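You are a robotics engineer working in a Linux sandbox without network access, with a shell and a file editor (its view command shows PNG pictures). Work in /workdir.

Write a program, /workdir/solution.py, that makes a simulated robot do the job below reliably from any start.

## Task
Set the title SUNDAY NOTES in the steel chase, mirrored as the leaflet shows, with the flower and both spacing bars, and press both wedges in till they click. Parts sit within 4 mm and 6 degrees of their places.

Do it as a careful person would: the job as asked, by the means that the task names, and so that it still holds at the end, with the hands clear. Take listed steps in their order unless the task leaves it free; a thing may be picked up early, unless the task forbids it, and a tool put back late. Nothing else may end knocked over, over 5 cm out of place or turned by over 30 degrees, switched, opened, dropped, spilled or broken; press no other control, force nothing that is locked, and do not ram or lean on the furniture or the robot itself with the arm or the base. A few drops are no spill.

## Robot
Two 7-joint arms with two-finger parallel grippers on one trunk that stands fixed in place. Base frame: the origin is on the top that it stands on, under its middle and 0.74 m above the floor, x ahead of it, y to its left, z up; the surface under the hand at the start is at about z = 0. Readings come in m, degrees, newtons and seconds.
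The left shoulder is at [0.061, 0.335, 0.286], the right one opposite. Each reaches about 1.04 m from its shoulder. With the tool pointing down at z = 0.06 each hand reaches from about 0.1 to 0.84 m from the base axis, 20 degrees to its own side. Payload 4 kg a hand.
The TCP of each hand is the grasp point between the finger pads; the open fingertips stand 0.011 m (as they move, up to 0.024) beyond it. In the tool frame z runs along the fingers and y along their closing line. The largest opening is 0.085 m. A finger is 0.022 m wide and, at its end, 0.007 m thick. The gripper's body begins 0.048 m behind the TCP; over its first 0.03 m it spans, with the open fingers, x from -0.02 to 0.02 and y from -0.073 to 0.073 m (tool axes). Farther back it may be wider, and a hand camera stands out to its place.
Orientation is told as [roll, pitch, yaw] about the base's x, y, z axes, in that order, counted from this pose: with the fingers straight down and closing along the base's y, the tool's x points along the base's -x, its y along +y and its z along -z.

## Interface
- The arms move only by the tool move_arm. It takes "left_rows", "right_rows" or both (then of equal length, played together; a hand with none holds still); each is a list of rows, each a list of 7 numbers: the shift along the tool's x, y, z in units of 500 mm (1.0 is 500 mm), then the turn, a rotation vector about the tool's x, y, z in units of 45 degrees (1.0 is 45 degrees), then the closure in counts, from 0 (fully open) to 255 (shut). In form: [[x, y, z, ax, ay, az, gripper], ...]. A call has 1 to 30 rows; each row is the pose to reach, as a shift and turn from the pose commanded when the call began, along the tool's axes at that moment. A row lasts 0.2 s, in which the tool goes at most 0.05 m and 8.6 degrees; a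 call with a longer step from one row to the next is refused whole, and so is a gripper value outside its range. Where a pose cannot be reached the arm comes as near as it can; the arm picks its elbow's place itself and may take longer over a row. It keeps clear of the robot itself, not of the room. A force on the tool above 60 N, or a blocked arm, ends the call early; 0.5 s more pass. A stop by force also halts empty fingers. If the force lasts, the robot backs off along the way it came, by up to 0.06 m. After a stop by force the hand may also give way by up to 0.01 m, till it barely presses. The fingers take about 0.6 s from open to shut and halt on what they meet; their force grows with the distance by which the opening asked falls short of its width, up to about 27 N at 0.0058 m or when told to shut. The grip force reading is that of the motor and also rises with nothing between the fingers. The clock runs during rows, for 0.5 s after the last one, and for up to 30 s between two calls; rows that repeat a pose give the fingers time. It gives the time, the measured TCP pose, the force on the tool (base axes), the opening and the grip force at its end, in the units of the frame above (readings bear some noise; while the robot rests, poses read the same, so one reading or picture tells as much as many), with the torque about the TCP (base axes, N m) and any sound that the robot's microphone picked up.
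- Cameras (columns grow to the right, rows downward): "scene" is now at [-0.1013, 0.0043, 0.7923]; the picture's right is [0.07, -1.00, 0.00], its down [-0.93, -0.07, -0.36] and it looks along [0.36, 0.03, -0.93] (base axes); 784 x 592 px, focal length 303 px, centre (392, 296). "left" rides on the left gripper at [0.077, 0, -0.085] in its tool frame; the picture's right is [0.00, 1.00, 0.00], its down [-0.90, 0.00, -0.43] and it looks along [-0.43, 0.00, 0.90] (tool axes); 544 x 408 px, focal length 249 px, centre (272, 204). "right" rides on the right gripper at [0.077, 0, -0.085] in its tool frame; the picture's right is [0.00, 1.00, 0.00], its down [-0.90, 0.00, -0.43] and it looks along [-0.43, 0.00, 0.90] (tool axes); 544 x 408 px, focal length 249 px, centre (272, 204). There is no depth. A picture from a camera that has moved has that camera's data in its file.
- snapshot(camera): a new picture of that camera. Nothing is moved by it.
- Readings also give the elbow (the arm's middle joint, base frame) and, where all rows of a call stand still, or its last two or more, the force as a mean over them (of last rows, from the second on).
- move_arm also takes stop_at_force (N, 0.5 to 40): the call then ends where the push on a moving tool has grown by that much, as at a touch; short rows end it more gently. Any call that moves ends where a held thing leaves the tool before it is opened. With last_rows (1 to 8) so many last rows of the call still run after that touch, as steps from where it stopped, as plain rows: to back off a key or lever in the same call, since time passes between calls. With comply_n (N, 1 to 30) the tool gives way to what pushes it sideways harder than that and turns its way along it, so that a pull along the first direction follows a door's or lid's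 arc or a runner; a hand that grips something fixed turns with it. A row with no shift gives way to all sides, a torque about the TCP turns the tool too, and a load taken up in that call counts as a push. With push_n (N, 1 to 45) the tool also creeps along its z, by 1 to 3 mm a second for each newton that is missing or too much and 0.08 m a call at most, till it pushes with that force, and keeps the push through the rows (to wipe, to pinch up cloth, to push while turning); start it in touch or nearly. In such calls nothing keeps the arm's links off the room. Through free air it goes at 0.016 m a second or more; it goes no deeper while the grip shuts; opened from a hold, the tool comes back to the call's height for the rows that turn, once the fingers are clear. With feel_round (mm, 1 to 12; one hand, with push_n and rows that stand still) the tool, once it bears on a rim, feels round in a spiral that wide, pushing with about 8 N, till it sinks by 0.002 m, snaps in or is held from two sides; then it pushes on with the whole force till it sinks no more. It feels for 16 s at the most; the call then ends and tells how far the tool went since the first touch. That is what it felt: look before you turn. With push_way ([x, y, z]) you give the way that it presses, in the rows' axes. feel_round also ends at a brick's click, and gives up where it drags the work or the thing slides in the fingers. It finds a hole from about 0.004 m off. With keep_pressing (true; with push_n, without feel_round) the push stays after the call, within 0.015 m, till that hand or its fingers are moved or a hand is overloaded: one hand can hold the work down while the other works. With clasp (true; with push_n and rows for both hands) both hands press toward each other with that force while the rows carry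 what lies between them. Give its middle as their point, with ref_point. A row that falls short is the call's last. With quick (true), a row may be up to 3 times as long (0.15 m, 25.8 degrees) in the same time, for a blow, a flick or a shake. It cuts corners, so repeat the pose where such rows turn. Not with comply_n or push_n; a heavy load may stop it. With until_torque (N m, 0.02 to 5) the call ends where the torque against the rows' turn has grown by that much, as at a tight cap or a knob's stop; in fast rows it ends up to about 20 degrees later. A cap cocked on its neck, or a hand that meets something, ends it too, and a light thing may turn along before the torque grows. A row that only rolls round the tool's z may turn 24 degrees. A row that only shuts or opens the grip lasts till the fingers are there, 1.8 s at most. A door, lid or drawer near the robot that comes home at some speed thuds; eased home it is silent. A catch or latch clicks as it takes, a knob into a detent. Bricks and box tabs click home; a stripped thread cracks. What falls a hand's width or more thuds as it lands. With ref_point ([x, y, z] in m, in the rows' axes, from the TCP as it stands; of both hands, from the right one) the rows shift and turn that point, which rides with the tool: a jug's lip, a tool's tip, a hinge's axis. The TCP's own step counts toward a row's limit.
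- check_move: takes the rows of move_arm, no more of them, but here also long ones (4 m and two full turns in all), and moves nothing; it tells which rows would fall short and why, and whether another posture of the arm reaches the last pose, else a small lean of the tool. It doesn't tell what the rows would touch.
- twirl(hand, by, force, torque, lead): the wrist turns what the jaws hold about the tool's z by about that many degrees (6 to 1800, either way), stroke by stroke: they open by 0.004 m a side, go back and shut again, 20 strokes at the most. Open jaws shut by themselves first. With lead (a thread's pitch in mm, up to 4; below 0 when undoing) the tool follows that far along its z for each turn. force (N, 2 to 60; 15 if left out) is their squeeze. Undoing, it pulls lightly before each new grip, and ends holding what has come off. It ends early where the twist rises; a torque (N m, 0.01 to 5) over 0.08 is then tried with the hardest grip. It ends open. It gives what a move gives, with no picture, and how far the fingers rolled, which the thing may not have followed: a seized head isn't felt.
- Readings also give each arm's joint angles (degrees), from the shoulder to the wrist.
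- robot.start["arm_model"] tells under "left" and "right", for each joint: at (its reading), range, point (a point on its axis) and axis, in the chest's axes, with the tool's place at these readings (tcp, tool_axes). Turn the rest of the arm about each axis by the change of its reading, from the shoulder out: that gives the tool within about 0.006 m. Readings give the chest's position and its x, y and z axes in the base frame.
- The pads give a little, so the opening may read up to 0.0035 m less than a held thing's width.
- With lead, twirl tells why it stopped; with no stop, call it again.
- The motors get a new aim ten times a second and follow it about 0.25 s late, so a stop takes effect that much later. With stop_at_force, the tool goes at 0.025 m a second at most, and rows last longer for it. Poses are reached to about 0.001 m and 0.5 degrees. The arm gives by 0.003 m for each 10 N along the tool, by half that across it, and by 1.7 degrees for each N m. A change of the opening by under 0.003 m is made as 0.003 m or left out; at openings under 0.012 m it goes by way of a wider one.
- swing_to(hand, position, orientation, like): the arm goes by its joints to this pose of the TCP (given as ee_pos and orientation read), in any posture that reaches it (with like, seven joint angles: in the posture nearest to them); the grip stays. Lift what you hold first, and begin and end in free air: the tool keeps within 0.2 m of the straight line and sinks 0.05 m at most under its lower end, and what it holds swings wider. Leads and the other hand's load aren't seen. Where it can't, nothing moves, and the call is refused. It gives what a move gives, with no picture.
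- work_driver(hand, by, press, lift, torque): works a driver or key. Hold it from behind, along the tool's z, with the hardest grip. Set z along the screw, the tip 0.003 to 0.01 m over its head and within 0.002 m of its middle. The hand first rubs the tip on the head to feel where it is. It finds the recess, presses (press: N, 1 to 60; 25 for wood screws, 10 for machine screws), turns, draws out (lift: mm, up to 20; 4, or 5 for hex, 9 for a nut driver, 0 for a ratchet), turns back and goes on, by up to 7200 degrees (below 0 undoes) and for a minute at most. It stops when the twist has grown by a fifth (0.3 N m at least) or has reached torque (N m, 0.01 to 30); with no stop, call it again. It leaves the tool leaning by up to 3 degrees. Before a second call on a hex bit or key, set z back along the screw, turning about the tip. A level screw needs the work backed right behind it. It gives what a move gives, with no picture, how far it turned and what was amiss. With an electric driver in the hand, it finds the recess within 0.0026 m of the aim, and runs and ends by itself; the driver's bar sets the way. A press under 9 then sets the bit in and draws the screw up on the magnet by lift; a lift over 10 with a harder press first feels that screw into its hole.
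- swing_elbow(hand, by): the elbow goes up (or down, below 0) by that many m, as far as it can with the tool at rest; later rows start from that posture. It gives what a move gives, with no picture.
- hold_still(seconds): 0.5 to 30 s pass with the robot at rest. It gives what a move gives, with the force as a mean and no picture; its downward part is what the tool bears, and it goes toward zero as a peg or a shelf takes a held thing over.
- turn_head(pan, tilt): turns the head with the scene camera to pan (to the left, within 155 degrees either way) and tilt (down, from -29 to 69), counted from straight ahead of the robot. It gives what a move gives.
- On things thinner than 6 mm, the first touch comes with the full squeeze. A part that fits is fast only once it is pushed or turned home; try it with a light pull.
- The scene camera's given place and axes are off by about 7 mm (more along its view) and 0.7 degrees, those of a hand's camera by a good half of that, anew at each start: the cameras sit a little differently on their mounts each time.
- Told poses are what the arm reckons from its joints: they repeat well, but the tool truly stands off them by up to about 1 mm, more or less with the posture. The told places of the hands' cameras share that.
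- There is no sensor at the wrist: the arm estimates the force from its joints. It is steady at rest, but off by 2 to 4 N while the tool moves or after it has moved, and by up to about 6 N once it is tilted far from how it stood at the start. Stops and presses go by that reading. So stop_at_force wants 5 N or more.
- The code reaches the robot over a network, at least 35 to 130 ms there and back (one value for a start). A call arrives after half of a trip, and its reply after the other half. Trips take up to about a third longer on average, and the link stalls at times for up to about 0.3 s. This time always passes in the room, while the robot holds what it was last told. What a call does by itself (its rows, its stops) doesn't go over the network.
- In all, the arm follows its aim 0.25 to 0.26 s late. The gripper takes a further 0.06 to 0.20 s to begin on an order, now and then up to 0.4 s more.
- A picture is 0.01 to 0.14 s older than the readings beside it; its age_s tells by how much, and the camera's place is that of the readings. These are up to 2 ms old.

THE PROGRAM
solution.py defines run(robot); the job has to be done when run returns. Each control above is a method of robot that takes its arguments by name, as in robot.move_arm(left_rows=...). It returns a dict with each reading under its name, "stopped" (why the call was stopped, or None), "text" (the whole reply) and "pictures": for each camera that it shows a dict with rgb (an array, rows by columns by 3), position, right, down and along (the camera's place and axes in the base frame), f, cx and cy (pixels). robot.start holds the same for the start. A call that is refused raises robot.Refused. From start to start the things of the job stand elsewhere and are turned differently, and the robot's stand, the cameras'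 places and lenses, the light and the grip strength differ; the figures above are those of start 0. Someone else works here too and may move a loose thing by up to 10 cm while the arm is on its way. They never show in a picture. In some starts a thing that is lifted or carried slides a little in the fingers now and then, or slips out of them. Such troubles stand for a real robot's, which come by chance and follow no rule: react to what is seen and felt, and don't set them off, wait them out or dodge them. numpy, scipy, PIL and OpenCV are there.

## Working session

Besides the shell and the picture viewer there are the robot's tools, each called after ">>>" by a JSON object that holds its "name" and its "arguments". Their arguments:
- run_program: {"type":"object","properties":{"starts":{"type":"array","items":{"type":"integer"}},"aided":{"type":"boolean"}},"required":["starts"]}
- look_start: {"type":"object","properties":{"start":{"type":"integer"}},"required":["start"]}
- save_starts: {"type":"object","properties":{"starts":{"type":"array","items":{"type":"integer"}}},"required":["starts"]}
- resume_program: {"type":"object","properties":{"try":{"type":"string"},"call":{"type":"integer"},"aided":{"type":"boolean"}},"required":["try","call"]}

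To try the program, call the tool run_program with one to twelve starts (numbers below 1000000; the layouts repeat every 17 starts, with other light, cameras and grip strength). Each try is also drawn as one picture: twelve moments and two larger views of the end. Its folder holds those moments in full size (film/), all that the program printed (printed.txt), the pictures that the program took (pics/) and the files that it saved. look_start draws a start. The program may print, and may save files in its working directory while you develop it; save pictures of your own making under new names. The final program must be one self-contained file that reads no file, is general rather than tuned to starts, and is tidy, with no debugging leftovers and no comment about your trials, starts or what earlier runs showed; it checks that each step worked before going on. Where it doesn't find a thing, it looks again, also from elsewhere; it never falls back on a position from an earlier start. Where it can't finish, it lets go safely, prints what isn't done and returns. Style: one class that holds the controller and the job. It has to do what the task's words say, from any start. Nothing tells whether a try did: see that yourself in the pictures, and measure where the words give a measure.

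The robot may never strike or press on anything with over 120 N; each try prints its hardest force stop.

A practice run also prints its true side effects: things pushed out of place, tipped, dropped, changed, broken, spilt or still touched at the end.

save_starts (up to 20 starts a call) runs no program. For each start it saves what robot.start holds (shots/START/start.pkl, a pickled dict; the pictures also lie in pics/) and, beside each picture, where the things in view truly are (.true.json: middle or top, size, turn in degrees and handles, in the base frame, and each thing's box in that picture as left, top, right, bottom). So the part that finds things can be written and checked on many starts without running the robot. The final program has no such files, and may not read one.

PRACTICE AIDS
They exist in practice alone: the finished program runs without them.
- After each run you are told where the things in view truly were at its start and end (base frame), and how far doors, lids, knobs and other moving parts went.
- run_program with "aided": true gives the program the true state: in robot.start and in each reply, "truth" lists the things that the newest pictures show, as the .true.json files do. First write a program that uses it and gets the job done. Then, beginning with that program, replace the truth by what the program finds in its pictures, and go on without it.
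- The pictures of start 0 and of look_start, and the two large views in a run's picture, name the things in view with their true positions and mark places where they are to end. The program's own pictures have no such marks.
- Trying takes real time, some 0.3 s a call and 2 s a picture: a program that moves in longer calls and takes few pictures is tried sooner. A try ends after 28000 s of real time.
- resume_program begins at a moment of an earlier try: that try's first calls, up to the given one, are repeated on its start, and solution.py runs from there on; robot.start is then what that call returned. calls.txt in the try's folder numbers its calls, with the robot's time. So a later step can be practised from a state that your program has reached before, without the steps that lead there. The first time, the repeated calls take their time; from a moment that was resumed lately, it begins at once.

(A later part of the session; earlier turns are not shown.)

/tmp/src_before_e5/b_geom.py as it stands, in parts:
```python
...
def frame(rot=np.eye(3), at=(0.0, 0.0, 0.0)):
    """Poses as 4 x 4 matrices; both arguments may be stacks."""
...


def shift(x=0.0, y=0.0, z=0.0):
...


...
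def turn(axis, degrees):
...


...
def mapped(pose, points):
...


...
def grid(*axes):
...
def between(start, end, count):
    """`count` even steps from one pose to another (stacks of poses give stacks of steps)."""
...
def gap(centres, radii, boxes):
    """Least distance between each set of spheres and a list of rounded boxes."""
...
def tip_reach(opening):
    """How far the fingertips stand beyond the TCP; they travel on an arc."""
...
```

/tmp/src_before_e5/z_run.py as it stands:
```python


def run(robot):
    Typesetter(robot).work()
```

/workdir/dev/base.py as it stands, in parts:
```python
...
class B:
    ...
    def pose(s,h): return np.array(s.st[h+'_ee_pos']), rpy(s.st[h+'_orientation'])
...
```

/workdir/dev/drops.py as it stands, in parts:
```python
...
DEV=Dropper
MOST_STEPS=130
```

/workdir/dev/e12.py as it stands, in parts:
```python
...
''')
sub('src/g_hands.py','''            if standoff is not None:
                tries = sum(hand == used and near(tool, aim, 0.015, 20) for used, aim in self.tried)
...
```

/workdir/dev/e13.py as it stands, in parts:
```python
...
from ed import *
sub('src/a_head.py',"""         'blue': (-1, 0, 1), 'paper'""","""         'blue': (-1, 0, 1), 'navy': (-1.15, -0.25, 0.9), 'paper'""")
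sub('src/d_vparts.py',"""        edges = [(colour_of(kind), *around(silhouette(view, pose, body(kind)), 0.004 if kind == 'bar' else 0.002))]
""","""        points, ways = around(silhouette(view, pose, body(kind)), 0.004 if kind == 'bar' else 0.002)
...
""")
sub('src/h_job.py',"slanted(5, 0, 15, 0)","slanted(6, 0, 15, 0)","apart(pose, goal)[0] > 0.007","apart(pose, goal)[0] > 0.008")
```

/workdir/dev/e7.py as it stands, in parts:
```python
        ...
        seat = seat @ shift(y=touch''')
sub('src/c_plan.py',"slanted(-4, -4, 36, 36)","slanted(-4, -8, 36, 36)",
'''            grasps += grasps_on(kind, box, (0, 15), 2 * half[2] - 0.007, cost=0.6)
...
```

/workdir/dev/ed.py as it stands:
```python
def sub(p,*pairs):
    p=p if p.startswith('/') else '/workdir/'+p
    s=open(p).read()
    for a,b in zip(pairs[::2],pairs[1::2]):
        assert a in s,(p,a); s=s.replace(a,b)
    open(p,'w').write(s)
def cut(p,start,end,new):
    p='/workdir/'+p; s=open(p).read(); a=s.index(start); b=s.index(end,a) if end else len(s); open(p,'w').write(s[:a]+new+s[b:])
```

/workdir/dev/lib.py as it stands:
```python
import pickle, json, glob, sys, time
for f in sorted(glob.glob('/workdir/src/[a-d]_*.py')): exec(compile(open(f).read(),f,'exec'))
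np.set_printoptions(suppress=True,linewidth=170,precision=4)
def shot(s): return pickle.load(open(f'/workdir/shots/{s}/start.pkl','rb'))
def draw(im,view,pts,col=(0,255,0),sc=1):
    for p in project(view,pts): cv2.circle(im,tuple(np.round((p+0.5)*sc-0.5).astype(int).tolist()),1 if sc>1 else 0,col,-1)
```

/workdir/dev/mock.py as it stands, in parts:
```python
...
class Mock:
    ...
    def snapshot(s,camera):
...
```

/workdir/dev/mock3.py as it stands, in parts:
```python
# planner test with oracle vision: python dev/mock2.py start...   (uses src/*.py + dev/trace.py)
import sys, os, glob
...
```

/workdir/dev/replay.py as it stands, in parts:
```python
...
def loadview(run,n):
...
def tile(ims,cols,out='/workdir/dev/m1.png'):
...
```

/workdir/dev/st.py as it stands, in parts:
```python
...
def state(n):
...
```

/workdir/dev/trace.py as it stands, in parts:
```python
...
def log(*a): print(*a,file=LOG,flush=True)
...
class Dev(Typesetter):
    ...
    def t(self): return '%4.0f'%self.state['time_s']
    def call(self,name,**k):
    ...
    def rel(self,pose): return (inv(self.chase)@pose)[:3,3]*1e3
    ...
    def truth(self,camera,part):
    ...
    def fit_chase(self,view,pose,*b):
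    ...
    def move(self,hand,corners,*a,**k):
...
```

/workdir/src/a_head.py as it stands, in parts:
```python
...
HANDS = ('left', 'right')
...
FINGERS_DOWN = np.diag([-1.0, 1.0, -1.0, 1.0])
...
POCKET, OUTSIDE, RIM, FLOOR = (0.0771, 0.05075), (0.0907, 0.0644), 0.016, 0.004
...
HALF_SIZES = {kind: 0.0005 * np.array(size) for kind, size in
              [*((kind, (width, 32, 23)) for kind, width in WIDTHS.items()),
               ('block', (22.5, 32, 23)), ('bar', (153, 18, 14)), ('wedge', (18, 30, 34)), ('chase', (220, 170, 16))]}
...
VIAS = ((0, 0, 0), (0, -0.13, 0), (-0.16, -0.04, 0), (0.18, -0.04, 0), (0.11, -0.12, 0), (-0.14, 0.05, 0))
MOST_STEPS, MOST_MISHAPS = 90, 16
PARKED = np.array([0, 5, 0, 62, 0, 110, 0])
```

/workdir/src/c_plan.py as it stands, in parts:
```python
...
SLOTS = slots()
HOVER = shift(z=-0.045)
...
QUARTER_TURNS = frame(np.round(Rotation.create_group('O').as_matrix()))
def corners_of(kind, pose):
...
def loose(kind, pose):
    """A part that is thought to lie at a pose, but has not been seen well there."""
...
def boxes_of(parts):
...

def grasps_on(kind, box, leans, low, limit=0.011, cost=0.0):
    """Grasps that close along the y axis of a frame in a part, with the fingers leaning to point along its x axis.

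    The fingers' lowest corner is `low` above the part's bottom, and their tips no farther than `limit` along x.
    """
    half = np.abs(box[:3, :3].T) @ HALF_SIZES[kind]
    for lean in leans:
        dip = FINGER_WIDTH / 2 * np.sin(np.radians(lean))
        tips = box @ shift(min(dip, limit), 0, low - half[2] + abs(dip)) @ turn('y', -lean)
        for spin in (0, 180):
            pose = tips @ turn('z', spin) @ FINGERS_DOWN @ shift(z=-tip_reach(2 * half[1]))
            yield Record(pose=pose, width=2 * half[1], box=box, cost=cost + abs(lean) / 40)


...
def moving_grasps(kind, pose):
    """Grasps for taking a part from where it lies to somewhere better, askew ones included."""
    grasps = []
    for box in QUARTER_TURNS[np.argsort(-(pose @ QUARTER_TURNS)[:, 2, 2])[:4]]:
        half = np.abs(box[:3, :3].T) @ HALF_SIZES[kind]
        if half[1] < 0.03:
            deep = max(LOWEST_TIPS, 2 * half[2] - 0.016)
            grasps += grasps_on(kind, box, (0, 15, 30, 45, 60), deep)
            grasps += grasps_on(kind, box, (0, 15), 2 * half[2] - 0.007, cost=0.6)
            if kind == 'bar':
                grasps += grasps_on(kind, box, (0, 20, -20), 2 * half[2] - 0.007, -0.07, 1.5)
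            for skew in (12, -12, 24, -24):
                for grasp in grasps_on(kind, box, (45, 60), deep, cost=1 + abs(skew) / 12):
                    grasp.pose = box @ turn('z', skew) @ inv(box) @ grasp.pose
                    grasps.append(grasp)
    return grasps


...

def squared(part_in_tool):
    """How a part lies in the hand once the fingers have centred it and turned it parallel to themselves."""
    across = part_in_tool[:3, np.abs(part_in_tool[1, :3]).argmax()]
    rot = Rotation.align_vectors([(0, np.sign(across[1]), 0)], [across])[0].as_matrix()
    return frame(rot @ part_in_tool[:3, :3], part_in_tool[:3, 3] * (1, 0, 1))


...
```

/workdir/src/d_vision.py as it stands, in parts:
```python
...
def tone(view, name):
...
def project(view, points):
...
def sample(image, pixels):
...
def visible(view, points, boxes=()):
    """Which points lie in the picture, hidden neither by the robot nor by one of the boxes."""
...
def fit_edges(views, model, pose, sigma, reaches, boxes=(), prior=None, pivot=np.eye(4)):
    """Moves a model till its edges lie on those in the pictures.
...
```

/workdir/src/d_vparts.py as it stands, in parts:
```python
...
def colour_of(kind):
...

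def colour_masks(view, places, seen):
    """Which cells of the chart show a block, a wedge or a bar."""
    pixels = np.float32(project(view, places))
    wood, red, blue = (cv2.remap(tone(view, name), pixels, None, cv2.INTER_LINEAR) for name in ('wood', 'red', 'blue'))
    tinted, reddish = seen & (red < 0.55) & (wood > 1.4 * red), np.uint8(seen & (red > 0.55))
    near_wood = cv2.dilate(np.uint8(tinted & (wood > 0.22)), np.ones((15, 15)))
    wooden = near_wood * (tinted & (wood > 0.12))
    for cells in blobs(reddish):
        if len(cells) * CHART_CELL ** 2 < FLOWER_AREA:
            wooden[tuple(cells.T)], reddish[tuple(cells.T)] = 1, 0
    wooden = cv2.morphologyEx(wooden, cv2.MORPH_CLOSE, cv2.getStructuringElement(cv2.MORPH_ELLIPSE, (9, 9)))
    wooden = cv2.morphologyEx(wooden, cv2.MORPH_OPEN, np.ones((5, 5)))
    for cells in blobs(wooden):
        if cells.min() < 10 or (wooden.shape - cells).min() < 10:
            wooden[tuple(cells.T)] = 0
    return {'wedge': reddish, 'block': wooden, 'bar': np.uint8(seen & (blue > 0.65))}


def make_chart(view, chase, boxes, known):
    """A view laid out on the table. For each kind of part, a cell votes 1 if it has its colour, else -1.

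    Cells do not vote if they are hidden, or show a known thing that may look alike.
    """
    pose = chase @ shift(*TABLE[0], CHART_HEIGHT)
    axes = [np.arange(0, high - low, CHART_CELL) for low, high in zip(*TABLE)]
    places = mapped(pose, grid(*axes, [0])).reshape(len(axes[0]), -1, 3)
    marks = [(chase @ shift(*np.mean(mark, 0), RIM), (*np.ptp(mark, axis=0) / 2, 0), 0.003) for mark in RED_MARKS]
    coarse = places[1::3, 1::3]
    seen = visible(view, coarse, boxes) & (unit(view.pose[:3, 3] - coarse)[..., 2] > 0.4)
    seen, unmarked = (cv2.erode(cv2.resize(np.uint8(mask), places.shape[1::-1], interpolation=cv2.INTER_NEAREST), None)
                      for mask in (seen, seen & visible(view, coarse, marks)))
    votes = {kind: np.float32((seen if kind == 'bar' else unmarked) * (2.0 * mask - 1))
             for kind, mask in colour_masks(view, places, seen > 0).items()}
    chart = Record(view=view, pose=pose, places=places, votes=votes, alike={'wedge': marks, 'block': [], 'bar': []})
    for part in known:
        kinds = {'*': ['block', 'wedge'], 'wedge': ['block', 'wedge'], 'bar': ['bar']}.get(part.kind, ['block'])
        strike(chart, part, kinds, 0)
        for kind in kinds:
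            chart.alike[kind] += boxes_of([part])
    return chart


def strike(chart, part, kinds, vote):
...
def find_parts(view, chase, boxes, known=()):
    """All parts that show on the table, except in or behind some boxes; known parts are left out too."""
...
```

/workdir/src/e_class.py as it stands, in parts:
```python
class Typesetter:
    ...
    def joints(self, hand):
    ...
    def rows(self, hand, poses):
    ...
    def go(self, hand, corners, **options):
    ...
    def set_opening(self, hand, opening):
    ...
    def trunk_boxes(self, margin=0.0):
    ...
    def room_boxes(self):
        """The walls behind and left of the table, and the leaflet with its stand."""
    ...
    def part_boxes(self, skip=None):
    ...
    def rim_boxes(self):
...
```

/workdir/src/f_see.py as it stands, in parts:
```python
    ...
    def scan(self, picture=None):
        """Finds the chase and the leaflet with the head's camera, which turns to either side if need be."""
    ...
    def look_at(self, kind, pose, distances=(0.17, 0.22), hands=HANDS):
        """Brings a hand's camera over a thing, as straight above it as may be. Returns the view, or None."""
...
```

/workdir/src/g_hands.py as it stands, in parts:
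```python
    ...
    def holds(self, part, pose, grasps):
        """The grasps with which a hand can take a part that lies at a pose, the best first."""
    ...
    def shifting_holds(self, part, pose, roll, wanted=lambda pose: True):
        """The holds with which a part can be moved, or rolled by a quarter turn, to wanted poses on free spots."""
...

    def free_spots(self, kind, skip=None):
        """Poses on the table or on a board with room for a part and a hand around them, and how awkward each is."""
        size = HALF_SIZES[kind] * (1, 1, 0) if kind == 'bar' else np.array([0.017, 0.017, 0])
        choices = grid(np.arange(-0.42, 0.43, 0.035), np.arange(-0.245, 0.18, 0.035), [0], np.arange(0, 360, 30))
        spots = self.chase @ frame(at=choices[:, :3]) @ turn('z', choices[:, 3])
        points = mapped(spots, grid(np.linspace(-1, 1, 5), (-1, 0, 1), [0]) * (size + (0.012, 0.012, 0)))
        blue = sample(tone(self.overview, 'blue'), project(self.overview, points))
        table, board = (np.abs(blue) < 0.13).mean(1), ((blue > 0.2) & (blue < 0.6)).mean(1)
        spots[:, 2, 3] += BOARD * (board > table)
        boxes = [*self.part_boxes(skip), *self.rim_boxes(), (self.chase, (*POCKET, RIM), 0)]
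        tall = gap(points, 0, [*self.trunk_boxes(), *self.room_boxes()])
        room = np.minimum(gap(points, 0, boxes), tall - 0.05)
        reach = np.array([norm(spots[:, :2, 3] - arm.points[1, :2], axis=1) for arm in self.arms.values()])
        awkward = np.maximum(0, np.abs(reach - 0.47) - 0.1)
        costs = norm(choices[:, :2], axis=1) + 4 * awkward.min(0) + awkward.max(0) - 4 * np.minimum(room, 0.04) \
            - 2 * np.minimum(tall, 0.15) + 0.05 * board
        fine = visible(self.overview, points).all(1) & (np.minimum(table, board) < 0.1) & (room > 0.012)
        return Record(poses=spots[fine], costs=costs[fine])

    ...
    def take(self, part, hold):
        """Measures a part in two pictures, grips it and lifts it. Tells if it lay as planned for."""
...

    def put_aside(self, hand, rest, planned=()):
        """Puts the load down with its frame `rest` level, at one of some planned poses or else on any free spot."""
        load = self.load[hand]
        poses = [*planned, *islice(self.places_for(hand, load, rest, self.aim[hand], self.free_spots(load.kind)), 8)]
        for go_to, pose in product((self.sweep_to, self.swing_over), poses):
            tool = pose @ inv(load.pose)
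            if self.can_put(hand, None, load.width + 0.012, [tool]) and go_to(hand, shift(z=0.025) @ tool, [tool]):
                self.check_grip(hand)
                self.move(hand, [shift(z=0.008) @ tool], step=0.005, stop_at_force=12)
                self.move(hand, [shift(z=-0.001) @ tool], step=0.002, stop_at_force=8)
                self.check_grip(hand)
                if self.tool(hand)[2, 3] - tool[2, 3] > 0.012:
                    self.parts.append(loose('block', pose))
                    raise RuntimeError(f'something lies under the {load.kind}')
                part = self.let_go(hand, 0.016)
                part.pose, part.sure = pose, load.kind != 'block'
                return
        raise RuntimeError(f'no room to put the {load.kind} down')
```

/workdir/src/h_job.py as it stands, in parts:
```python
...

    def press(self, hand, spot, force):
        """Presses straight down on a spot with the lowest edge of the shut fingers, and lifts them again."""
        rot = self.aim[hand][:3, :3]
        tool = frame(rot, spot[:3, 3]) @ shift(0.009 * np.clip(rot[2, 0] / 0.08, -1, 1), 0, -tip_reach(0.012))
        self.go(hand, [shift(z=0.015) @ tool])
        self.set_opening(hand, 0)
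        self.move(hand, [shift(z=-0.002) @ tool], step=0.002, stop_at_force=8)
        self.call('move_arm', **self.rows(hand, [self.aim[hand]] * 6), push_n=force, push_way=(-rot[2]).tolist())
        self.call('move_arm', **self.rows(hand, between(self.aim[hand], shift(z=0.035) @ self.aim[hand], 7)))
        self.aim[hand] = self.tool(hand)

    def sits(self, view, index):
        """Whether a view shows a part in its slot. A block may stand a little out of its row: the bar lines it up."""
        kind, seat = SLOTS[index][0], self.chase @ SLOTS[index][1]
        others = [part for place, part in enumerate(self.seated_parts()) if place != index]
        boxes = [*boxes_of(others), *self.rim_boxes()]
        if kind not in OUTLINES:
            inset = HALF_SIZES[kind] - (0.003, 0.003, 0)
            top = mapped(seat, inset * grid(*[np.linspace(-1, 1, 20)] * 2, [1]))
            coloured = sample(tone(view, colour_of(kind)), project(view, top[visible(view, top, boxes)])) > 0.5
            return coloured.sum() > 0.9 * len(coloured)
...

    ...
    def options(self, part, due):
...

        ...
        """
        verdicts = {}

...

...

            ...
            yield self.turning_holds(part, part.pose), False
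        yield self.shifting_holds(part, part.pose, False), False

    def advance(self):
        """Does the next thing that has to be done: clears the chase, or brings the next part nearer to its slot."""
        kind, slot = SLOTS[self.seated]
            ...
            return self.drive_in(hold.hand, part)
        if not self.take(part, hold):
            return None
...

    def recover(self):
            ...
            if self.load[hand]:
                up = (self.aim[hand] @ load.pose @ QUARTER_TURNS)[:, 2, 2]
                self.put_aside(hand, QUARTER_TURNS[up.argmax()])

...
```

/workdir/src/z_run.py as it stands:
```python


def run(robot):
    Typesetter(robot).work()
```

```bash
cd /workdir && cat > dev/e14.py <<'EOF'
import sys; sys.path.insert(0,'dev')
from ed import *
sub('src/c_plan.py','''def grasps_on(kind,''','''def upright_frames(pose):
    """The four frames in a part that are square to it and whose z axis points up."""
    return QUARTER_TURNS[np.argsort(-(pose @ QUARTER_TURNS)[:, 2, 2])[:4]]


def grasps_on(kind,''',
'for box in QUARTER_TURNS[np.argsort(-(pose @ QUARTER_TURNS)[:, 2, 2])[:4]]:','for box in upright_frames(pose):',
'''def squared(''','''def dragging_grasps(kind, pose):
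    """Places for the shut fingers on top of a part."""
    for box, y in product(upright_frames(pose), (0, 0.005, -0.005)):
        top = box @ shift(0, y, np.abs(box[:3, 2]) @ HALF_SIZES[kind])
        yield Record(pose=top @ FINGERS_DOWN @ shift(z=-tip_reach(0.012)), top=top, width=0.0, cost=100 * abs(y))


def squared(''')
sub('src/g_hands.py','''    def free_spots(''','''    def dragging_holds(self, part):
        """The holds with which a part that no fingers fit around can be dragged to where it has more room."""
        boxes = [*self.part_boxes(part), *self.rim_boxes(), *self.trunk_boxes(0.04), *self.room_boxes()]
        ways = mapped(turn('z', np.arange(0, 360, 15)), [(0.02, 0, 0), (0.04, 0, 0)]).reshape(-1, 1, 3)
        rooms = gap(corners_of(part.kind, part.pose) + np.linspace(0, ways, 9), 0, boxes)
        gains = (rooms[-1] - rooms[0]) * (rooms.min(0) > np.minimum(rooms[0], 0.002) - 0.001)
        for hold in self.holds(part, part.pose, dragging_grasps(part.kind, part.pose)) if gains.max() > 0.005 else ():
            hold.way, hold.purpose = ways[gains.argmax(), 0], 'drag'
            yield hold

    def free_spots(''',
'''    def put_aside(''','''    def drag(self, part, hold):
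        """Drags a part along under the shut fingers; where it ends is to be seen anew."""
        self.go(hold.hand, [hold.pose @ hold.grasp.pose @ HOVER])
        self.press(hold.hand, hold.pose @ hold.grasp.top, 8, hold.way)
        vars(part).update(vars(loose(part.kind, shift(*hold.way) @ part.pose)), fails=part.fails + 1)

    def put_aside(''')
cut('src/h_job.py','    def press(','    def sits(','''    def press(self, hand, spot, force, way=(0, 0, 0)):
        """Presses down on a spot with the lowest edge of the shut fingers, along a way if given, and lifts them."""
        rot = self.aim[hand][:3, :3]
        tool = frame(rot, spot[:3, 3]) @ shift(0.009 * np.clip(rot[2, 0] / 0.08, -1, 1), 0, -tip_reach(0.012))
        self.go(hand, [shift(z=0.015) @ tool])
        self.set_opening(hand, 0)
        self.move(hand, [shift(z=-0.002) @ tool], step=0.002, stop_at_force=8)
        start, end = self.aim[hand], shift(*way) @ self.aim[hand]
        poses = [*[start] * 3, *between(start, end, 3 + int(norm(way) / 0.005))]
        self.call('move_arm', **self.rows(hand, poses), push_n=force, push_way=(-rot[2]).tolist())
        self.call('move_arm', **self.rows(hand, between(start, shift(z=0.035) @ start, 7)))
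        self.aim[hand] = self.tool(hand)

''')
sub('src/h_job.py','''        yield self.shifting_holds(part, part.pose, False), False
''','''        yield self.shifting_holds(part, part.pose, False), False
        if part.fails < 6:
            yield self.dragging_holds(part), False
''','''        if not self.take(part, hold):''','''        if hold.purpose == 'drag':
            return self.drag(part, hold)
        if not self.take(part, hold):''',
'''                up = (self.aim[hand] @ load.pose @ QUARTER_TURNS)[:, 2, 2]
                self.put_aside(hand, QUARTER_TURNS[up.argmax()])''','''                self.put_aside(hand, upright_frames(self.aim[hand] @ load.pose)[0])''')
sub('src/a_head.py','MOST_STEPS, MOST_MISHAPS = 90, 16','MOST_STEPS, MOST_MISHAPS = 150, 20')
sub('dev/trace.py','''    def put_aside(self''','''    def drag(self,part,hold):
        a=self.rel(part.pose); super().drag(part,hold); self.state={**self.state,**self.robot.snapshot(camera=hold.hand)}; tr=self.truth(hold.hand,part)
        log(self.t(),'DRAG',part.kind,hold.hand,a,'->',self.rel(part.pose),'true',tr and (self.rel(shift(*tr['centre'])),tr['tilt']))
    def put_aside(self''')
sub('dev/drops.py','MOST_STEPS=130','MOST_STEPS=200')
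EOF
python dev/e14.py; grep -n -E "DROP|no hand" runs/025_start21/trace.txt | tail -22 | head -8 | cut -c1-150; python dev/build.py dev/trace.py; cat dev/build.py
```

```text
31:  93 DROP U from [43.9 35.5 16.4] to (array([41.8, 35.2, 15.3]), 'tilt 0')
50: 156 DROP N from [19.8 35.5 16.4] to (array([16.2, 35.4, 15.4]), 'tilt 0')
80: 256 DROP D from [-3.6 35.5 16.4] to (array([-5.8, 35.3, 15.3]), 'tilt 0')
113: 375 DROP bar from [-24.9  19.   52. ] to (array([-43.7,   3. ,  19.9]), 'tilt 89')
157: 511 DROP O from [ 60.4 -52.8  56.4] to (array([ 66.3, -81.9,  14.9]), 'tilt 90')
224: 787 DROP T from [ 13.1 -19.3  56.8] to (array([  9.9, -28.5,  15.3]), 'tilt 0')
269: 957 DROP * from [-41.6 -37.7  57.1] to (array([-51.9, -17.1,  15.6]), 'tilt 0')
293:1053 DROP bar from [ 21.6 -75.5  53. ] to (array([ 24.1, -82.6,   6.6]), 'tilt 0')
2088 lines
import sys, glob
# build.py [dev tail files...]: final build without arguments
s=''.join(open(f).read() for f in sorted(glob.glob('/workdir/src/[a-y]_*.py')))
if len(sys.argv)>1:
    for f in sys.argv[1:]: s+='\n\n'+open(f).read()
else: s+=open('/workdir/src/z_run.py').read()
compile(s,'solution.py','exec')
open('/workdir/solution.py','w').write(s); print(len(s.splitlines()),'lines')
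```

```bash
cd /workdir && cat > dev/resume.py <<'EOF'
# tail for resume_program: needs START, SEATED
class Resumed(Dev):
    def __init__(self,robot):
        shot=pickle.load(open('/workdir/shots/%d/start.pkl'%START,'rb')); now=dict(robot.start)
        class P:
            start=shot
            def __getattr__(s,k): return getattr(robot,k)
        super().__init__(P()); self.scan(shot['pictures']['scene'])
        for h in HANDS: self.view(h,shot['pictures'][h])
        self.state={**self.state,**now}; self.aim={h:self.tool(h) for h in HANDS}; self.opening={h:self.state[h+'_grip_width'] for h in HANDS}; self.resting={h:self.joints(h) for h in HANDS}
        self.seated=SEATED; self.late=True
    late=False
    def view(self,camera,picture=None):
        if self.late and picture is not None and camera!='scene': return None
        return super().view(camera,None if self.late else picture)
DEV=Resumed
EOF
echo 'START,SEATED=21,13' > /tmp/cfg.py; python dev/build.py dev/trace.py /tmp/cfg.py dev/resume.py; grep -E ' 105[3-7]\.' runs/025_start21/calls.txt
```

```text
2109 lines
806 1053.4 s move_arm
807 1053.4 s snapshot
808 1054.6 s move_arm
809 1055.3 s move_arm
810 1055.9 s check_move
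```

>>> {"name": "resume_program", "arguments": {"try": "025_start21", "call": 809, "aided": true}}

```text
start 21: the program ran to its end; ended at 1089 s after 17 calls; force stops 0; side effects: none; picture: runs/028_start21/film.png
truly, at the start (base frame, m): letter s block middle [0.04, 0.109, 0.012], turned 32.0 degrees; letter u block middle [0.552, -0.065, 0.012], turned -77.0 degrees; letter n block middle [0.204, 0.02, 0.017], turned -73.0 degrees; letter d block middle [0.912, 0.028, 0.014], turned -61.0 degrees; letter a block middle [0.728, -0.07, 0.012], turned -80.0 degrees; letter y block middle [0.186, -0.068, 0.012], turned 46.0 degrees; spacing bar middle [0.658, 0.248, 0.007], turned 170.0 degrees; letter n block middle [0.813, 0.024, 0.017], turned -166.0 degrees; letter o block middle [0.361, -0.12, 0.012], turned 91.0 degrees; letter t block middle [0.545, -0.147, 0.012], turned 17.0 degrees; letter e block middle [0.745, 0.094, 0.017], turned -132.0 degrees; letter s block middle [0.87, -0.111, 0.012], turned -97.0 degrees; flower block middle [0.106, 0.025, 0.015], turned 114.0 degrees; spacing bar middle [0.359, -0.066, 0.007], turned 5.0 degrees; locking wedge middle [0.198, -0.131, 0.009], turned -134.0 degrees; locking wedge middle [0.616, 0.166, 0.009], turned -36.0 degrees
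truly, at the end (base frame, m): letter s block middle [0.432, 0.01, 0.016], turned 0.0 degrees; letter u block middle [0.454, 0.01, 0.016], turned 180.0 degrees; letter n block middle [0.478, 0.01, 0.016], turned 180.0 degrees; letter d block middle [0.502, 0.01, 0.016], turned 180.0 degrees; letter a block middle [0.524, 0.01, 0.016], turned 180.0 degrees; letter y block middle [0.548, 0.01, 0.016], turned 180.0 degrees; spacing bar middle [0.5, 0.035, 0.011], turned 180.0 degrees; letter n block middle [0.435, 0.061, 0.016], turned 180.0 degrees; letter o block middle [0.459, 0.061, 0.016], turned 0.0 degrees; letter t block middle [0.482, 0.06, 0.016], turned 180.0 degrees; letter e block middle [0.503, 0.06, 0.016], turned 180.0 degrees; letter s block middle [0.523, 0.061, 0.016], turned 0.0 degrees; flower block middle [0.546, 0.061, 0.016], turned 180.0 degrees; spacing bar middle [0.476, 0.127, 0.007], turned 0.0 degrees; locking wedge middle [0.198, -0.131, 0.009], turned -134.0 degrees; locking wedge middle [0.616, 0.166, 0.009], turned -36.0 degrees
Trouble: the chase is nowhere to be seen
Not set: spacing bar, wedge, wedge
truth of 13 worst mm/yaw/tilt [9.  0.6 0. ] clicks 0
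seated 13 time 1088 pictures 6 cpu 8
```

```bash
cd /workdir && python - <<'EOF'
import sys; sys.path.insert(0,'dev')
from ed import *
sub('dev/resume.py',"    late=False\n","""    late=False
    def scan(self,picture=None):
        if not self.late: return super().scan(picture)
        self.overview=self.view('scene'); return True
    def sight_chase(self,hand):
        view=self.look_at('chase',self.chase@shift(z=RIM/2),(0.22,0.26,0.3),[hand])
        if view:
            g=self.chase@frame(at=grid(*[np.arange(-0.018,0.02,0.006)]*2,[0]))
            p=max((fit_edges([view],chase_edges,x,np.array([0.01,0.01,0.002,0.003,0.003,0.1]),(6,4,2)) for x in g),key=lambda f:f[1])[0]
            self.chase=self.chases[hand]=self.fit_chase(view,p,0.004)
        return view
""")
EOF
python dev/build.py dev/trace.py /tmp/cfg.py dev/resume.py
```

```text
2119 lines
```

>>> {"name": "resume_program", "arguments": {"try": "025_start21", "call": 809, "aided": true}}

```text
start 21: the program ran to its end; ended at 1349 s after 209 calls; force stops 0; side effects: none; picture: runs/029_start21/film.png
truly, at the start (base frame, m): letter s block middle [0.04, 0.109, 0.012], turned 32.0 degrees; letter u block middle [0.552, -0.065, 0.012], turned -77.0 degrees; letter n block middle [0.204, 0.02, 0.017], turned -73.0 degrees; letter d block middle [0.912, 0.028, 0.014], turned -61.0 degrees; letter a block middle [0.728, -0.07, 0.012], turned -80.0 degrees; letter y block middle [0.186, -0.068, 0.012], turned 46.0 degrees; spacing bar middle [0.658, 0.248, 0.007], turned 170.0 degrees; letter n block middle [0.813, 0.024, 0.017], turned -166.0 degrees; letter o block middle [0.361, -0.12, 0.012], turned 91.0 degrees; letter t block middle [0.545, -0.147, 0.012], turned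 17.0 degrees; letter e block middle [0.745, 0.094, 0.017], turned -132.0 degrees; letter s block middle [0.87, -0.111, 0.012], turned -97.0 degrees; flower block middle [0.106, 0.025, 0.015], turned 114.0 degrees; spacing bar middle [0.359, -0.066, 0.007], turned 5.0 degrees; locking wedge middle [0.198, -0.131, 0.009], turned -134.0 degrees; locking wedge middle [0.616, 0.166, 0.009], turned -36.0 degrees
truly, at the end (base frame, m): letter s block middle [0.432, 0.01, 0.016], turned 0.0 degrees; letter u block middle [0.454, 0.01, 0.016], turned -180.0 degrees; letter n block middle [0.478, 0.01, 0.016], turned 180.0 degrees; letter d block middle [0.501, 0.01, 0.016], turned 180.0 degrees; letter a block middle [0.524, 0.01, 0.016], turned 180.0 degrees; letter y block middle [0.547, 0.01, 0.016], turned 180.0 degrees; spacing bar middle [0.5, 0.035, 0.011], turned 180.0 degrees; letter n block middle [0.435, 0.06, 0.016], turned 180.0 degrees; letter o block middle [0.459, 0.06, 0.016], turned 0.0 degrees; letter t block middle [0.482, 0.06, 0.016], turned 180.0 degrees; letter e block middle [0.503, 0.06, 0.016], turned 180.0 degrees; letter s block middle [0.523, 0.06, 0.016], turned 0.0 degrees; flower block middle [0.546, 0.06, 0.016], turned 180.0 degrees; spacing bar middle [0.5, 0.086, 0.011], turned 0.0 degrees; locking wedge middle [0.568, 0.061, 0.021], turned 180.0 degrees; locking wedge middle [0.568, 0.011, 0.021], turned 0.0 degrees
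The title is set, and both wedges have clicked.
truth of 16 worst mm/yaw/tilt [2.1 0.3 0. ] clicks 2
seated 16 time 1349 pictures 44 cpu 53
```

```bash
cd /workdir && grep -v -E '^ *[0-9]+ +(v[0-9]+:|at |swing)' runs/029_start21/trace.txt | cut -c1-170 | head -40
```

```text
1069   v3 chase [0.  0.  0.1] -0.02
1078   v4 chase [-0.   0.1 -0. ] -0.01
1078 examine block [-15.1  55.   17.9] 0
1084 examine block [-46.7  58.5  16.8] 1
1096   PUZZLE v6-9 block -> block False [-41.5  60.1  19.1] [0.0, 1.0, 0.0] tilt 90 ('true', 'Y', array([-48.2,  34.3,  15.2]), 0) cpu 4
1096 examine block [-41.5  60.1  19.1] 2
1111   PUZZLE v10-13 block -> block False [-31.3  59.2  17.9] [-0.0, -1.0, -0.0] tilt 90 ('true', 'A', array([-24.2,  34.2,  15.2]), 0) cpu 3
1111 examine block [21.8 61.  17.3] 0
1117 examine block [21.8 59.3 18. ] 1
1121 examine bar [ 24.8 -82.9   8.8] 0
1131   PUZZLE v16-19 bar -> bar True [ 23.7 -82.5   6.4] [-0.0, -0.0, 1.0] tilt 0 ('true', 'bar', array([ 23.6, -82.9,   6.2]), 0) cpu 3
1150    push 8 z 37.7 [ 2.4 -2.2  4.6]
1152 DRAG bar right [ 23.7 -82.5   6.4] -> [  34.  -121.2    6.4] true (array([  32.5, -120.9,    6.2]), 0)
1152 examine bar [  34.  -121.2    6.4] 0
1160   PUZZLE v20-22 bar -> bar True [  32.  -119.8    6.5] [0.0, -0.0, 1.0] tilt 0 ('true', 'bar', array([  32.5, -120.9,    6.2]), 0) cpu 2
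1166 take bar right [  32.  -119.8    6.5] SET lean 0 cost 0.3
1173   taken True v24 [466.1 164.3   6.5] tilt 0.0 width 18.1
1176   v25 load moved [0.3 0.4 0.7] [-0.  -0.5  0.1]
1176   v25 chase [-0.3 -0.5 -0.3] 0.00
1182     felt [-4.2  0.4 16.8] 0.07 force [ 1.6 -5.1 -2.9]
1186     felt [1.4 0.  8. ] -0.30 force [-7.4 -1.5 -1.3]
1190   let go [ 1.5 -0.3  3. ] [-0.   2.6  0.1] force [-1.4  0.1  0.4]
1191   v26 sits bar True
1191 examine wedge [-117.2 -121.5    9.2] 0
1200   PUZZLE v27-29 wedge -> wedge True [-116.8 -121.3    9.2] [-1.0, -0.0, -0.0] tilt 90 ('true', 'wedge', array([-116.2, -121.1,    8.6]), 90) cpu 4
1219 take wedge left [-116.8 -121.3    9.2] ROLL lean 35 cost 2.6
1225   taken True v31 [616.1 165.4   9.6] tilt 0.0 width 30.0
1237   put aside [ 140. -105.   17.]
1245 take wedge left [ 140. -105.   17.] SET lean 10 cost 1.2
1251   taken True v33 [360.5 148.5  18. ] tilt 0.0 width 30.0
1256   v34 load moved [ 1.  -0.  -0.9] [ 0.1  3.3 -0.1]
1256   v34 chase [-0.1 -1.  -0.2] -0.01
1262   let go [-0.1  0.1  1. ] [ 0.1 -0.1  0. ] force [1.5 0.3 0.8]
1268    push 20 z 64.3 [-6.6  2.6 20.9]
1268    ! move_arm  {'heard': 'snap'}
1270 examine wedge [300.3 175.5  18.7] 0
1282   PUZZLE v35-38 wedge -> wedge True [301.7 178.5   7.9] [-1.0, 0.0, -0.0] tilt 90 ('true', 'wedge', array([302. , 177.5,   8.2]), 90) cpu 5
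1293 take wedge left [301.7 178.5   7.9] ROLL lean 35 cost 1.7
1299   taken True v40 [ 197.9 -131.5    9.3] tilt 0.0 width 30.0
1310   put aside [210.  35.  22.]
```

```bash
cd /workdir && python dev/cr.py 29:21,-40,55,4,5,6,10,14,15
```

```text
(no output)
```

View /workdir/dev/m1.png

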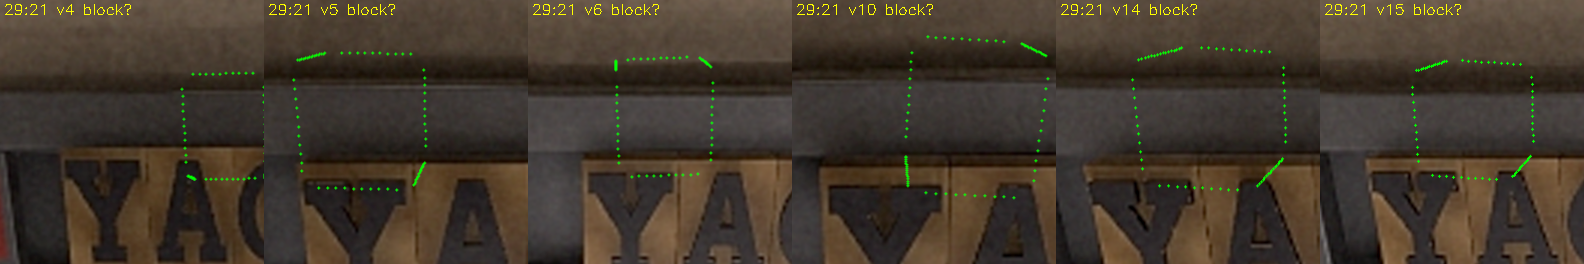

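```bash
cd /workdir && cp src/d_vparts.py /tmp/d_vparts_old.py && cat > dev/e15.py <<'EOF'
import sys; sys.path.insert(0,'dev')
from ed import *
sub('src/d_vparts.py','''def colour_masks(view, places, seen):
    """Which cells of the chart show a block, a wedge or a bar."""
    pixels = np.float32(project(view, places))
    wood, red, blue = (cv2.remap(tone(view, name), pixels, None, cv2.INTER_LINEAR) for name in ('wood', 'red', 'blue'))
    tinted, reddish = seen & (red < 0.55) & (wood > 1.4 * red), np.uint8(seen & (red > 0.55))
''','''def colour_masks(chart, seen):
    """Which cells of a chart show a block, a wedge or a bar."""
    pixels = np.float32(project(chart.view, chart.places))
    wood, red, blue = (cv2.remap(tone(chart.view, name), pixels, None, cv2.INTER_LINEAR)
                       for name in ('wood', 'red', 'blue'))
    tinted, reddish = (chart.votes['block'] > 0) & (red < 0.55) & (wood > 1.4 * red), np.uint8(seen & (red > 0.55))
''','''    votes = {kind: np.float32((seen if kind == 'bar' else unmarked) * (2.0 * mask - 1))
             for kind, mask in colour_masks(view, places, seen > 0).items()}
''','''    votes = {'wedge': np.float32(unmarked), 'block': np.float32(unmarked), 'bar': np.float32(seen)}
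''','''            chart.alike[kind] += boxes_of([part])
''','''            chart.alike[kind] += boxes_of([part])
    for kind, mask in colour_masks(chart, seen > 0).items():
        votes[kind] *= 2.0 * mask - 1
''')
EOF
python dev/e15.py; cat > dev/t29.py <<'EOF'
# detector before (/tmp/d_vparts_old.py) and after, on saved views
exec(open('/workdir/dev/replay.py').read())
import re
OLD=dict(globals()); exec(open('/tmp/d_vparts_old.py').read(),OLD)
F=sorted(glob.glob('/workdir/runs/02[569]_start*/v*.pkl')); rng=np.random.default_rng(int(sys.argv[1])); k=0; tot=np.zeros(4,int)
for f in rng.permutation(F):
    run,st,n=map(int,re.findall(r'(\d+)_start(\d+)/v(\d+)',f)[0]); v=loadview(f'{run}:{st}',n); e=v.e
    if e['seated']<2 or any(e['load'].values()) or e['chase'] is None: continue
    if norm((v.pose-e['chase'])[:2,3])>0.25 and e['camera']!='scene': continue
    known=[Record(kind=a,pose=e['chase']@s) for a,s in SLOTS[:e['seated']]]
    if e['camera']=='scene': continue
    A,B=OLD['find_parts'](v,e['chase'],[],known),find_parts(v,e['chase'],[],known)
    def only(X,Y): return [(p.kind+'?'*(not p.sure),np.round(1e3*(inv(e['chase'])@p.pose)[:2,3]).astype(int).tolist()) for p in X if not any(p.sure==q.sure and colour_of(p.kind)==colour_of(q.kind) and norm(p.pose[:2,3]-q.pose[:2,3])<0.015 for q in Y) and norm((p.pose-e['chase'])[:2,3])<0.16]
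    a,b=only(A,B),only(B,A)
    if a or b: print(f'{run}:{st}',n,e['seated'],'old',a,'new',b)
    k+=1
    if k>=int(sys.argv[2]): break
EOF
export OMP_NUM_THREADS=1; (python dev/t29.py 1 130 > /tmp/a.txt & python dev/t29.py 2 130 > /tmp/b.txt; wait); cat /tmp/a.txt /tmp/b.txt | cut -c1-160
```

```text
25:33 106 10 old [('E?', [-4, -15])] new []
26:42 60 8 old [('O?', [40, -15])] new []
26:39 32 3 old [('D?', [-2, 34])] new []
25:26 68 6 old [('block?', [33, 61]), ('block?', [-26, 53])] new []
25:23 153 14 old [('block?', [6, 60]), ('block?', [-43, 61])] new []
25:21 125 9 old [('block?', [-46, 59])] new []
25:21 140 10 old [('block?', [-43, 59])] new []
25:23 61 3 old [('block?', [46, 60])] new []
25:23 61 3 old [('block?', [46, 60])] new []
26:30 69 10 old [('E?', [-4, -15])] new []
25:23 95 6 old [('block?', [-40, 53])] new []
25:23 60 3 old [('block?', [28, 58]), ('block?', [62, 59])] new []
26:39 57 8 old [('O?', [36, -17])] new []
26:40 147 14 old [('block?', [-37, 61])] new []
25:23 157 14 old [('block?', [-8, 58]), ('block?', [-46, 59])] new []
```

```bash
cd /workdir && cat > dev/t30.py <<'EOF'
exec(open('/workdir/dev/replay.py').read())
OLD=dict(globals()); exec(open('/tmp/d_vparts_old.py').read(),OLD)
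ims=[]
for a in sys.argv[1:]:
    run,n=a.split(','); v=loadview(run,int(n)); e=v.e; known=[Record(kind=a,pose=e['chase']@s) for a,s in SLOTS[:e['seated']]]
    cs=[OLD['make_chart'](v,e['chase'],[],known),make_chart(v,e['chase'],[],known)]; sl=np.s_[310:410,140:230]
    px=np.float32(project(v,cs[0].places[sl])); im=cv2.remap(e['pic']['rgb'][...,::-1].copy(),px,None,cv2.INTER_LINEAR)
    ims.append(np.vstack([cv2.resize(np.rot90(x),None,fx=2.6,fy=2.6,interpolation=0) for x in [im,*[np.uint8(127+120*c.votes['block'][sl])[...,None].repeat(3,2) for c in cs]]]))
tile(ims,6)
EOF
python dev/t30.py 26:39,57 26:39,56 25:33,106 26:42,60 26:30,69 25:23,60
```

```text
(no output)
```

View /workdir/dev/m1.png

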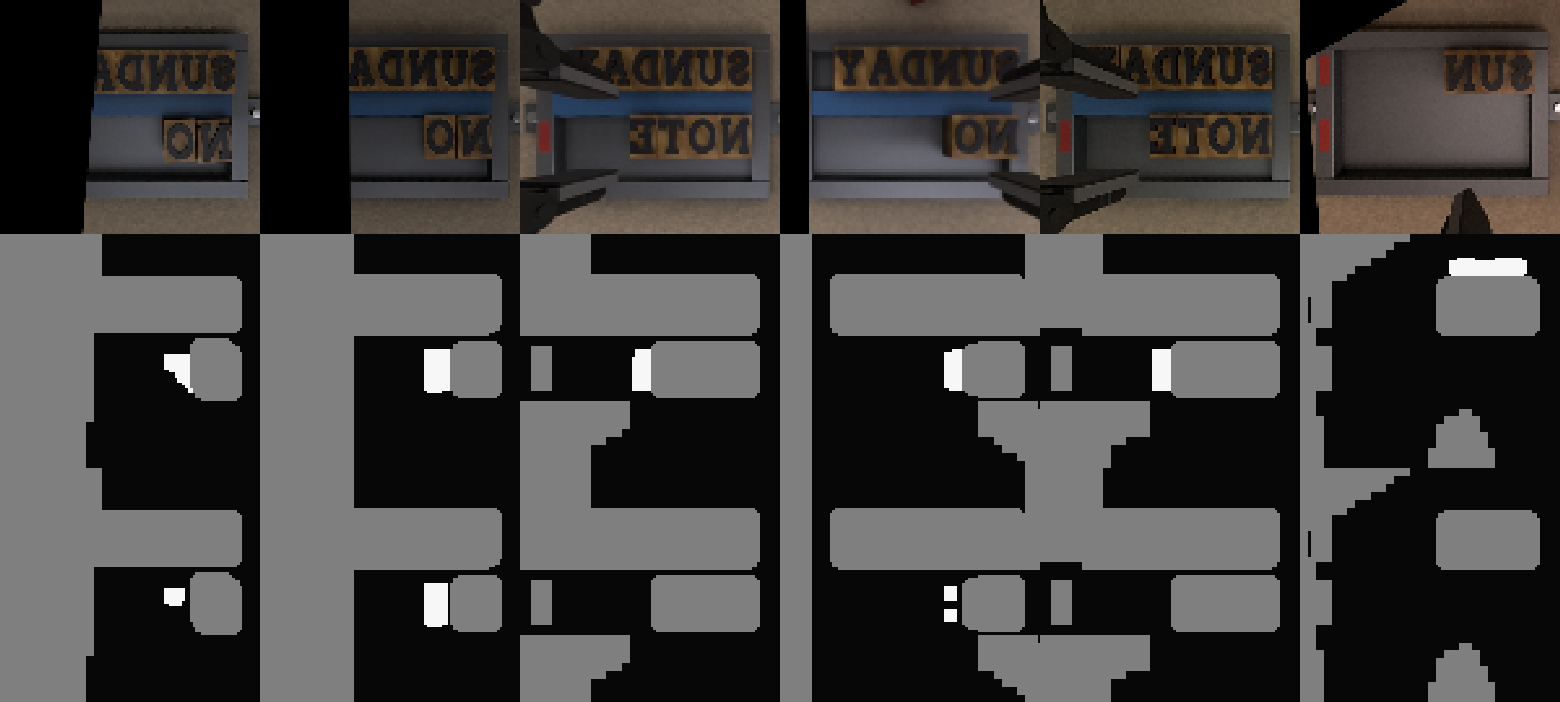

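```bash
cd /workdir && python - <<'EOF'
import sys; sys.path.insert(0,'dev')
from ed import *
sub('src/d_vparts.py','''    tinted, reddish = (chart.votes['block'] > 0) & (red < 0.55) & (wood > 1.4 * red), np.uint8(seen & (red > 0.55))
    near_wood = cv2.dilate(np.uint8(tinted & (wood > 0.22)), np.ones((15, 15)))
    wooden = near_wood * (tinted & (wood > 0.12))
''','''    tinted, reddish = seen & (red < 0.55) & (wood > 1.4 * red), np.uint8(seen & (red > 0.55))
    near_wood = cv2.dilate(np.uint8(tinted & (wood > 0.22) & (chart.votes['block'] > 0)), np.ones((15, 15)))
    wooden = np.uint8(tinted & (wood > 0.22 - 0.1 * near_wood))
''')
EOF
export OMP_NUM_THREADS=1; (python dev/t29.py 1 130 > /tmp/a.txt & python dev/t29.py 2 130 > /tmp/b.txt; wait); cat /tmp/a.txt /tmp/b.txt | cut -c1-160
```

```text
(no output)
```

```bash
cd /workdir && cat > dev/t31.py <<'EOF'
exec(open('/workdir/dev/replay.py').read())
import re
def stats(run,n):
    v=loadview(run,n); e=v.e
    P=mapped(e['chase'],grid(np.arange(-.05,.075,.001),np.arange(.06,.08,.001),[.018])); P=P[visible(v,P)]
    Q=np.concatenate([mapped(e['chase']@s,HALF_SIZES[k]*grid(*[np.linspace(-.95,.95,20)]*2,[0.8])) for k,s in SLOTS[:min(6,e['seated'])]]); Q=Q[visible(v,Q)]
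    if len(P)<500 or len(Q)<400: return
    w,l=[sample(tone(v,t),project(v,P)) for t in ('wood','light')]; W,L=[sample(tone(v,t),project(v,Q)) for t in ('wood','light')]
    top=w>np.percentile(w,90); TOP=W>np.percentile(W,70)
    return np.percentile(w,[90,98]).round(2),l[top].mean().round(2),np.percentile(W,[60,70,85]).round(2),L[TOP].mean().round(2)
for run,n in [('25:26',68),('25:23',153),('25:21',125),('25:21',140),('25:23',61),('25:23',95),('26:40',147),('29:21',5)]: print(run,n,stats(run,n))
for d in sorted(glob.glob('/workdir/runs/026_start*')):
    n=int(re.findall(r'inspect v(\d+)',open(d+'/trace.txt').read())[-1]); print(d[-2:],stats('26:'+d[-2:],n))
EOF
python dev/t31.py
```

```text
25:26 68 (array([0.18, 0.26]), np.float32(-1.52), array([0.25, 0.29, 0.34]), np.float32(-0.65))
25:23 153 (array([0.14, 0.22]), np.float32(-1.32), array([0.14, 0.2 , 0.32]), np.float32(-0.3))
25:21 125 (array([0.09, 0.15]), np.float32(-1.06), array([0.16, 0.22, 0.3 ]), np.float32(-0.28))
25:21 140 (array([0.16, 0.24]), np.float32(-1.46), array([0.21, 0.27, 0.35]), np.float32(-0.49))
25:23 61 (array([0.2 , 0.32]), np.float32(-1.42), array([0.07, 0.14, 0.23]), np.float32(-0.38))
25:23 95 (array([0.09, 0.16]), np.float32(-0.93), array([0.15, 0.22, 0.29]), np.float32(-0.24))
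26:40 147 (array([0.14, 0.21]), np.float32(-1.41), array([0.15, 0.22, 0.35]), np.float32(-0.46))
29:21 5 (array([0.16, 0.25]), np.float32(-1.38), array([0.15, 0.21, 0.34]), np.float32(-0.55))
28 (array([0.01, 0.03]), np.float32(-0.57), array([0.3 , 0.35, 0.42]), np.float32(-0.57))
30 (array([0.05, 0.06]), np.float32(-0.59), array([0.4 , 0.46, 0.54]), np.float32(-0.85))
32 (array([0.02, 0.03]), np.float32(-0.41), array([0.31, 0.38, 0.44]), np.float32(-0.55))
34 (array([0.03, 0.05]), np.float32(-0.64), array([0.32, 0.38, 0.46]), np.float32(-0.58))
35 (array([0.01, 0.05]), np.float32(-0.72), array([0.26, 0.36, 0.44]), np.float32(-0.51))
36 (array([0.02, 0.02]), np.float32(-0.16), array([0.27, 0.35, 0.47]), np.float32(-0.4))
37 (array([0.02, 0.03]), np.float32(-0.23), array([0.33, 0.39, 0.47]), np.float32(-0.42))
38 (array([0.01, 0.02]), np.float32(-0.22), array([0.34, 0.39, 0.47]), np.float32(-0.41))
39 (array([0.02, 0.02]), np.float32(-0.22), array([0.31, 0.38, 0.48]), np.float32(-0.36))
40 (array([0.02, 0.04]), np.float32(-0.59), array([0.31, 0.38, 0.46]), np.float32(-0.66))
41 (array([0.02, 0.05]), np.float32(-0.64), array([0.33, 0.39, 0.46]), np.float32(-0.59))
42 (array([-0.  ,  0.01]), np.float32(0.09), array([0.34, 0.39, 0.48]), np.float32(-0.26))
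```

```bash
cd /workdir && python - <<'EOF'
import sys; sys.path.insert(0,'dev')
from ed import *
sub('src/d_vparts.py','''    wood, red, blue = (cv2.remap(tone(chart.view, name), pixels, None, cv2.INTER_LINEAR)
                       for name in ('wood', 'red', 'blue'))
''','''    wood, red, blue, dark = (cv2.remap(tone(chart.view, name), pixels, None, cv2.INTER_LINEAR)
                             for name in ('wood', 'red', 'blue', 'dark'))
''','''    near_wood = cv2.dilate(np.uint8(tinted & (wood > 0.22) & (chart.votes['block'] > 0)), np.ones((15, 15)))
    wooden = np.uint8(tinted & (wood > 0.22 - 0.1 * near_wood))
''','''    plain = tinted & (wood > np.maximum(0.22, 0.25 * dark))
    near_wood = cv2.dilate(np.uint8(plain & (chart.votes['block'] > 0)), np.ones((15, 15)))
    wooden = near_wood * (tinted & (wood > 0.12)) | plain
''')
EOF
sed -i 's/ and norm((p.pose-e\[.chase.\])\[:2,3\])<0.16\]/]/; s/^    if e\[.camera.\]==.scene.: continue/    pass/; s/^    if norm((v.pose.*/    pass/; s/e\[.seated.\]<2 or //' dev/t29.py
export OMP_NUM_THREADS=1; (python dev/t29.py 1 230 > /tmp/a.txt & python dev/t29.py 2 230 > /tmp/b.txt; wait); cat /tmp/a.txt /tmp/b.txt | cut -c1-160
```

```text
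25:26 68 6 old [('block?', [33, 61]), ('block?', [-26, 53])] new []
25:23 153 14 old [('block?', [6, 60]), ('block?', [-43, 61])] new []
25:21 32 2 old [('block?', [52, 34])] new []
25:21 125 9 old [('block?', [-46, 59])] new []
25:21 140 10 old [('block?', [-43, 59])] new []
25:23 61 3 old [('block?', [46, 60])] new []
26:34 83 14 old [('block?', [63, 59])] new []
25:21 17 1 old [('block?', [51, 62])] new []
26:41 20 1 old [('block?', [19, 76])] new []
25:23 61 3 old [('block?', [46, 60])] new []
25:23 95 6 old [('block?', [-40, 53])] new []
25:23 60 3 old [('block?', [28, 58]), ('block?', [62, 59])] new []
26:40 147 14 old [('block?', [-37, 61])] new []
25:23 157 14 old [('block?', [-8, 58]), ('block?', [-46, 59])] new []
25:23 58 3 old [('block?', [50, 61])] new []
25:21 63 6 old [('block?', [-6, 56]), ('block?', [48, 56])] new []
```

```bash
cd /workdir && python dev/t30.py 26:41,20 25:21,32 && grep -n -B3 -A2 -E 'v20[: ]' runs/026_start41/trace.txt | cut -c1-140
```

```text
28-  98   v16: wedge wedge block? N block? U * Y O block? E block? bar bar? T
29- 107   PUZZLE v16-19 bar -> bar True [127.7 111.5   7.3] [-0.0, 0.0, 1.0] tilt 0 ('true', 'bar', array([127.4, 111.9,   7. ]), 0) cpu 3
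30- 116 take bar right [127.7 111.5   7.3] MOVE lean 0 cost 0.4
31: 116   v20: wedge wedge block? N block? U * Y O block? E block? bar bar? T
32- 123   taken True v21 [374.1 -66.6   6.7] tilt 0.0 width 18.1
33- 131   put aside [245.   0.  12.]
```

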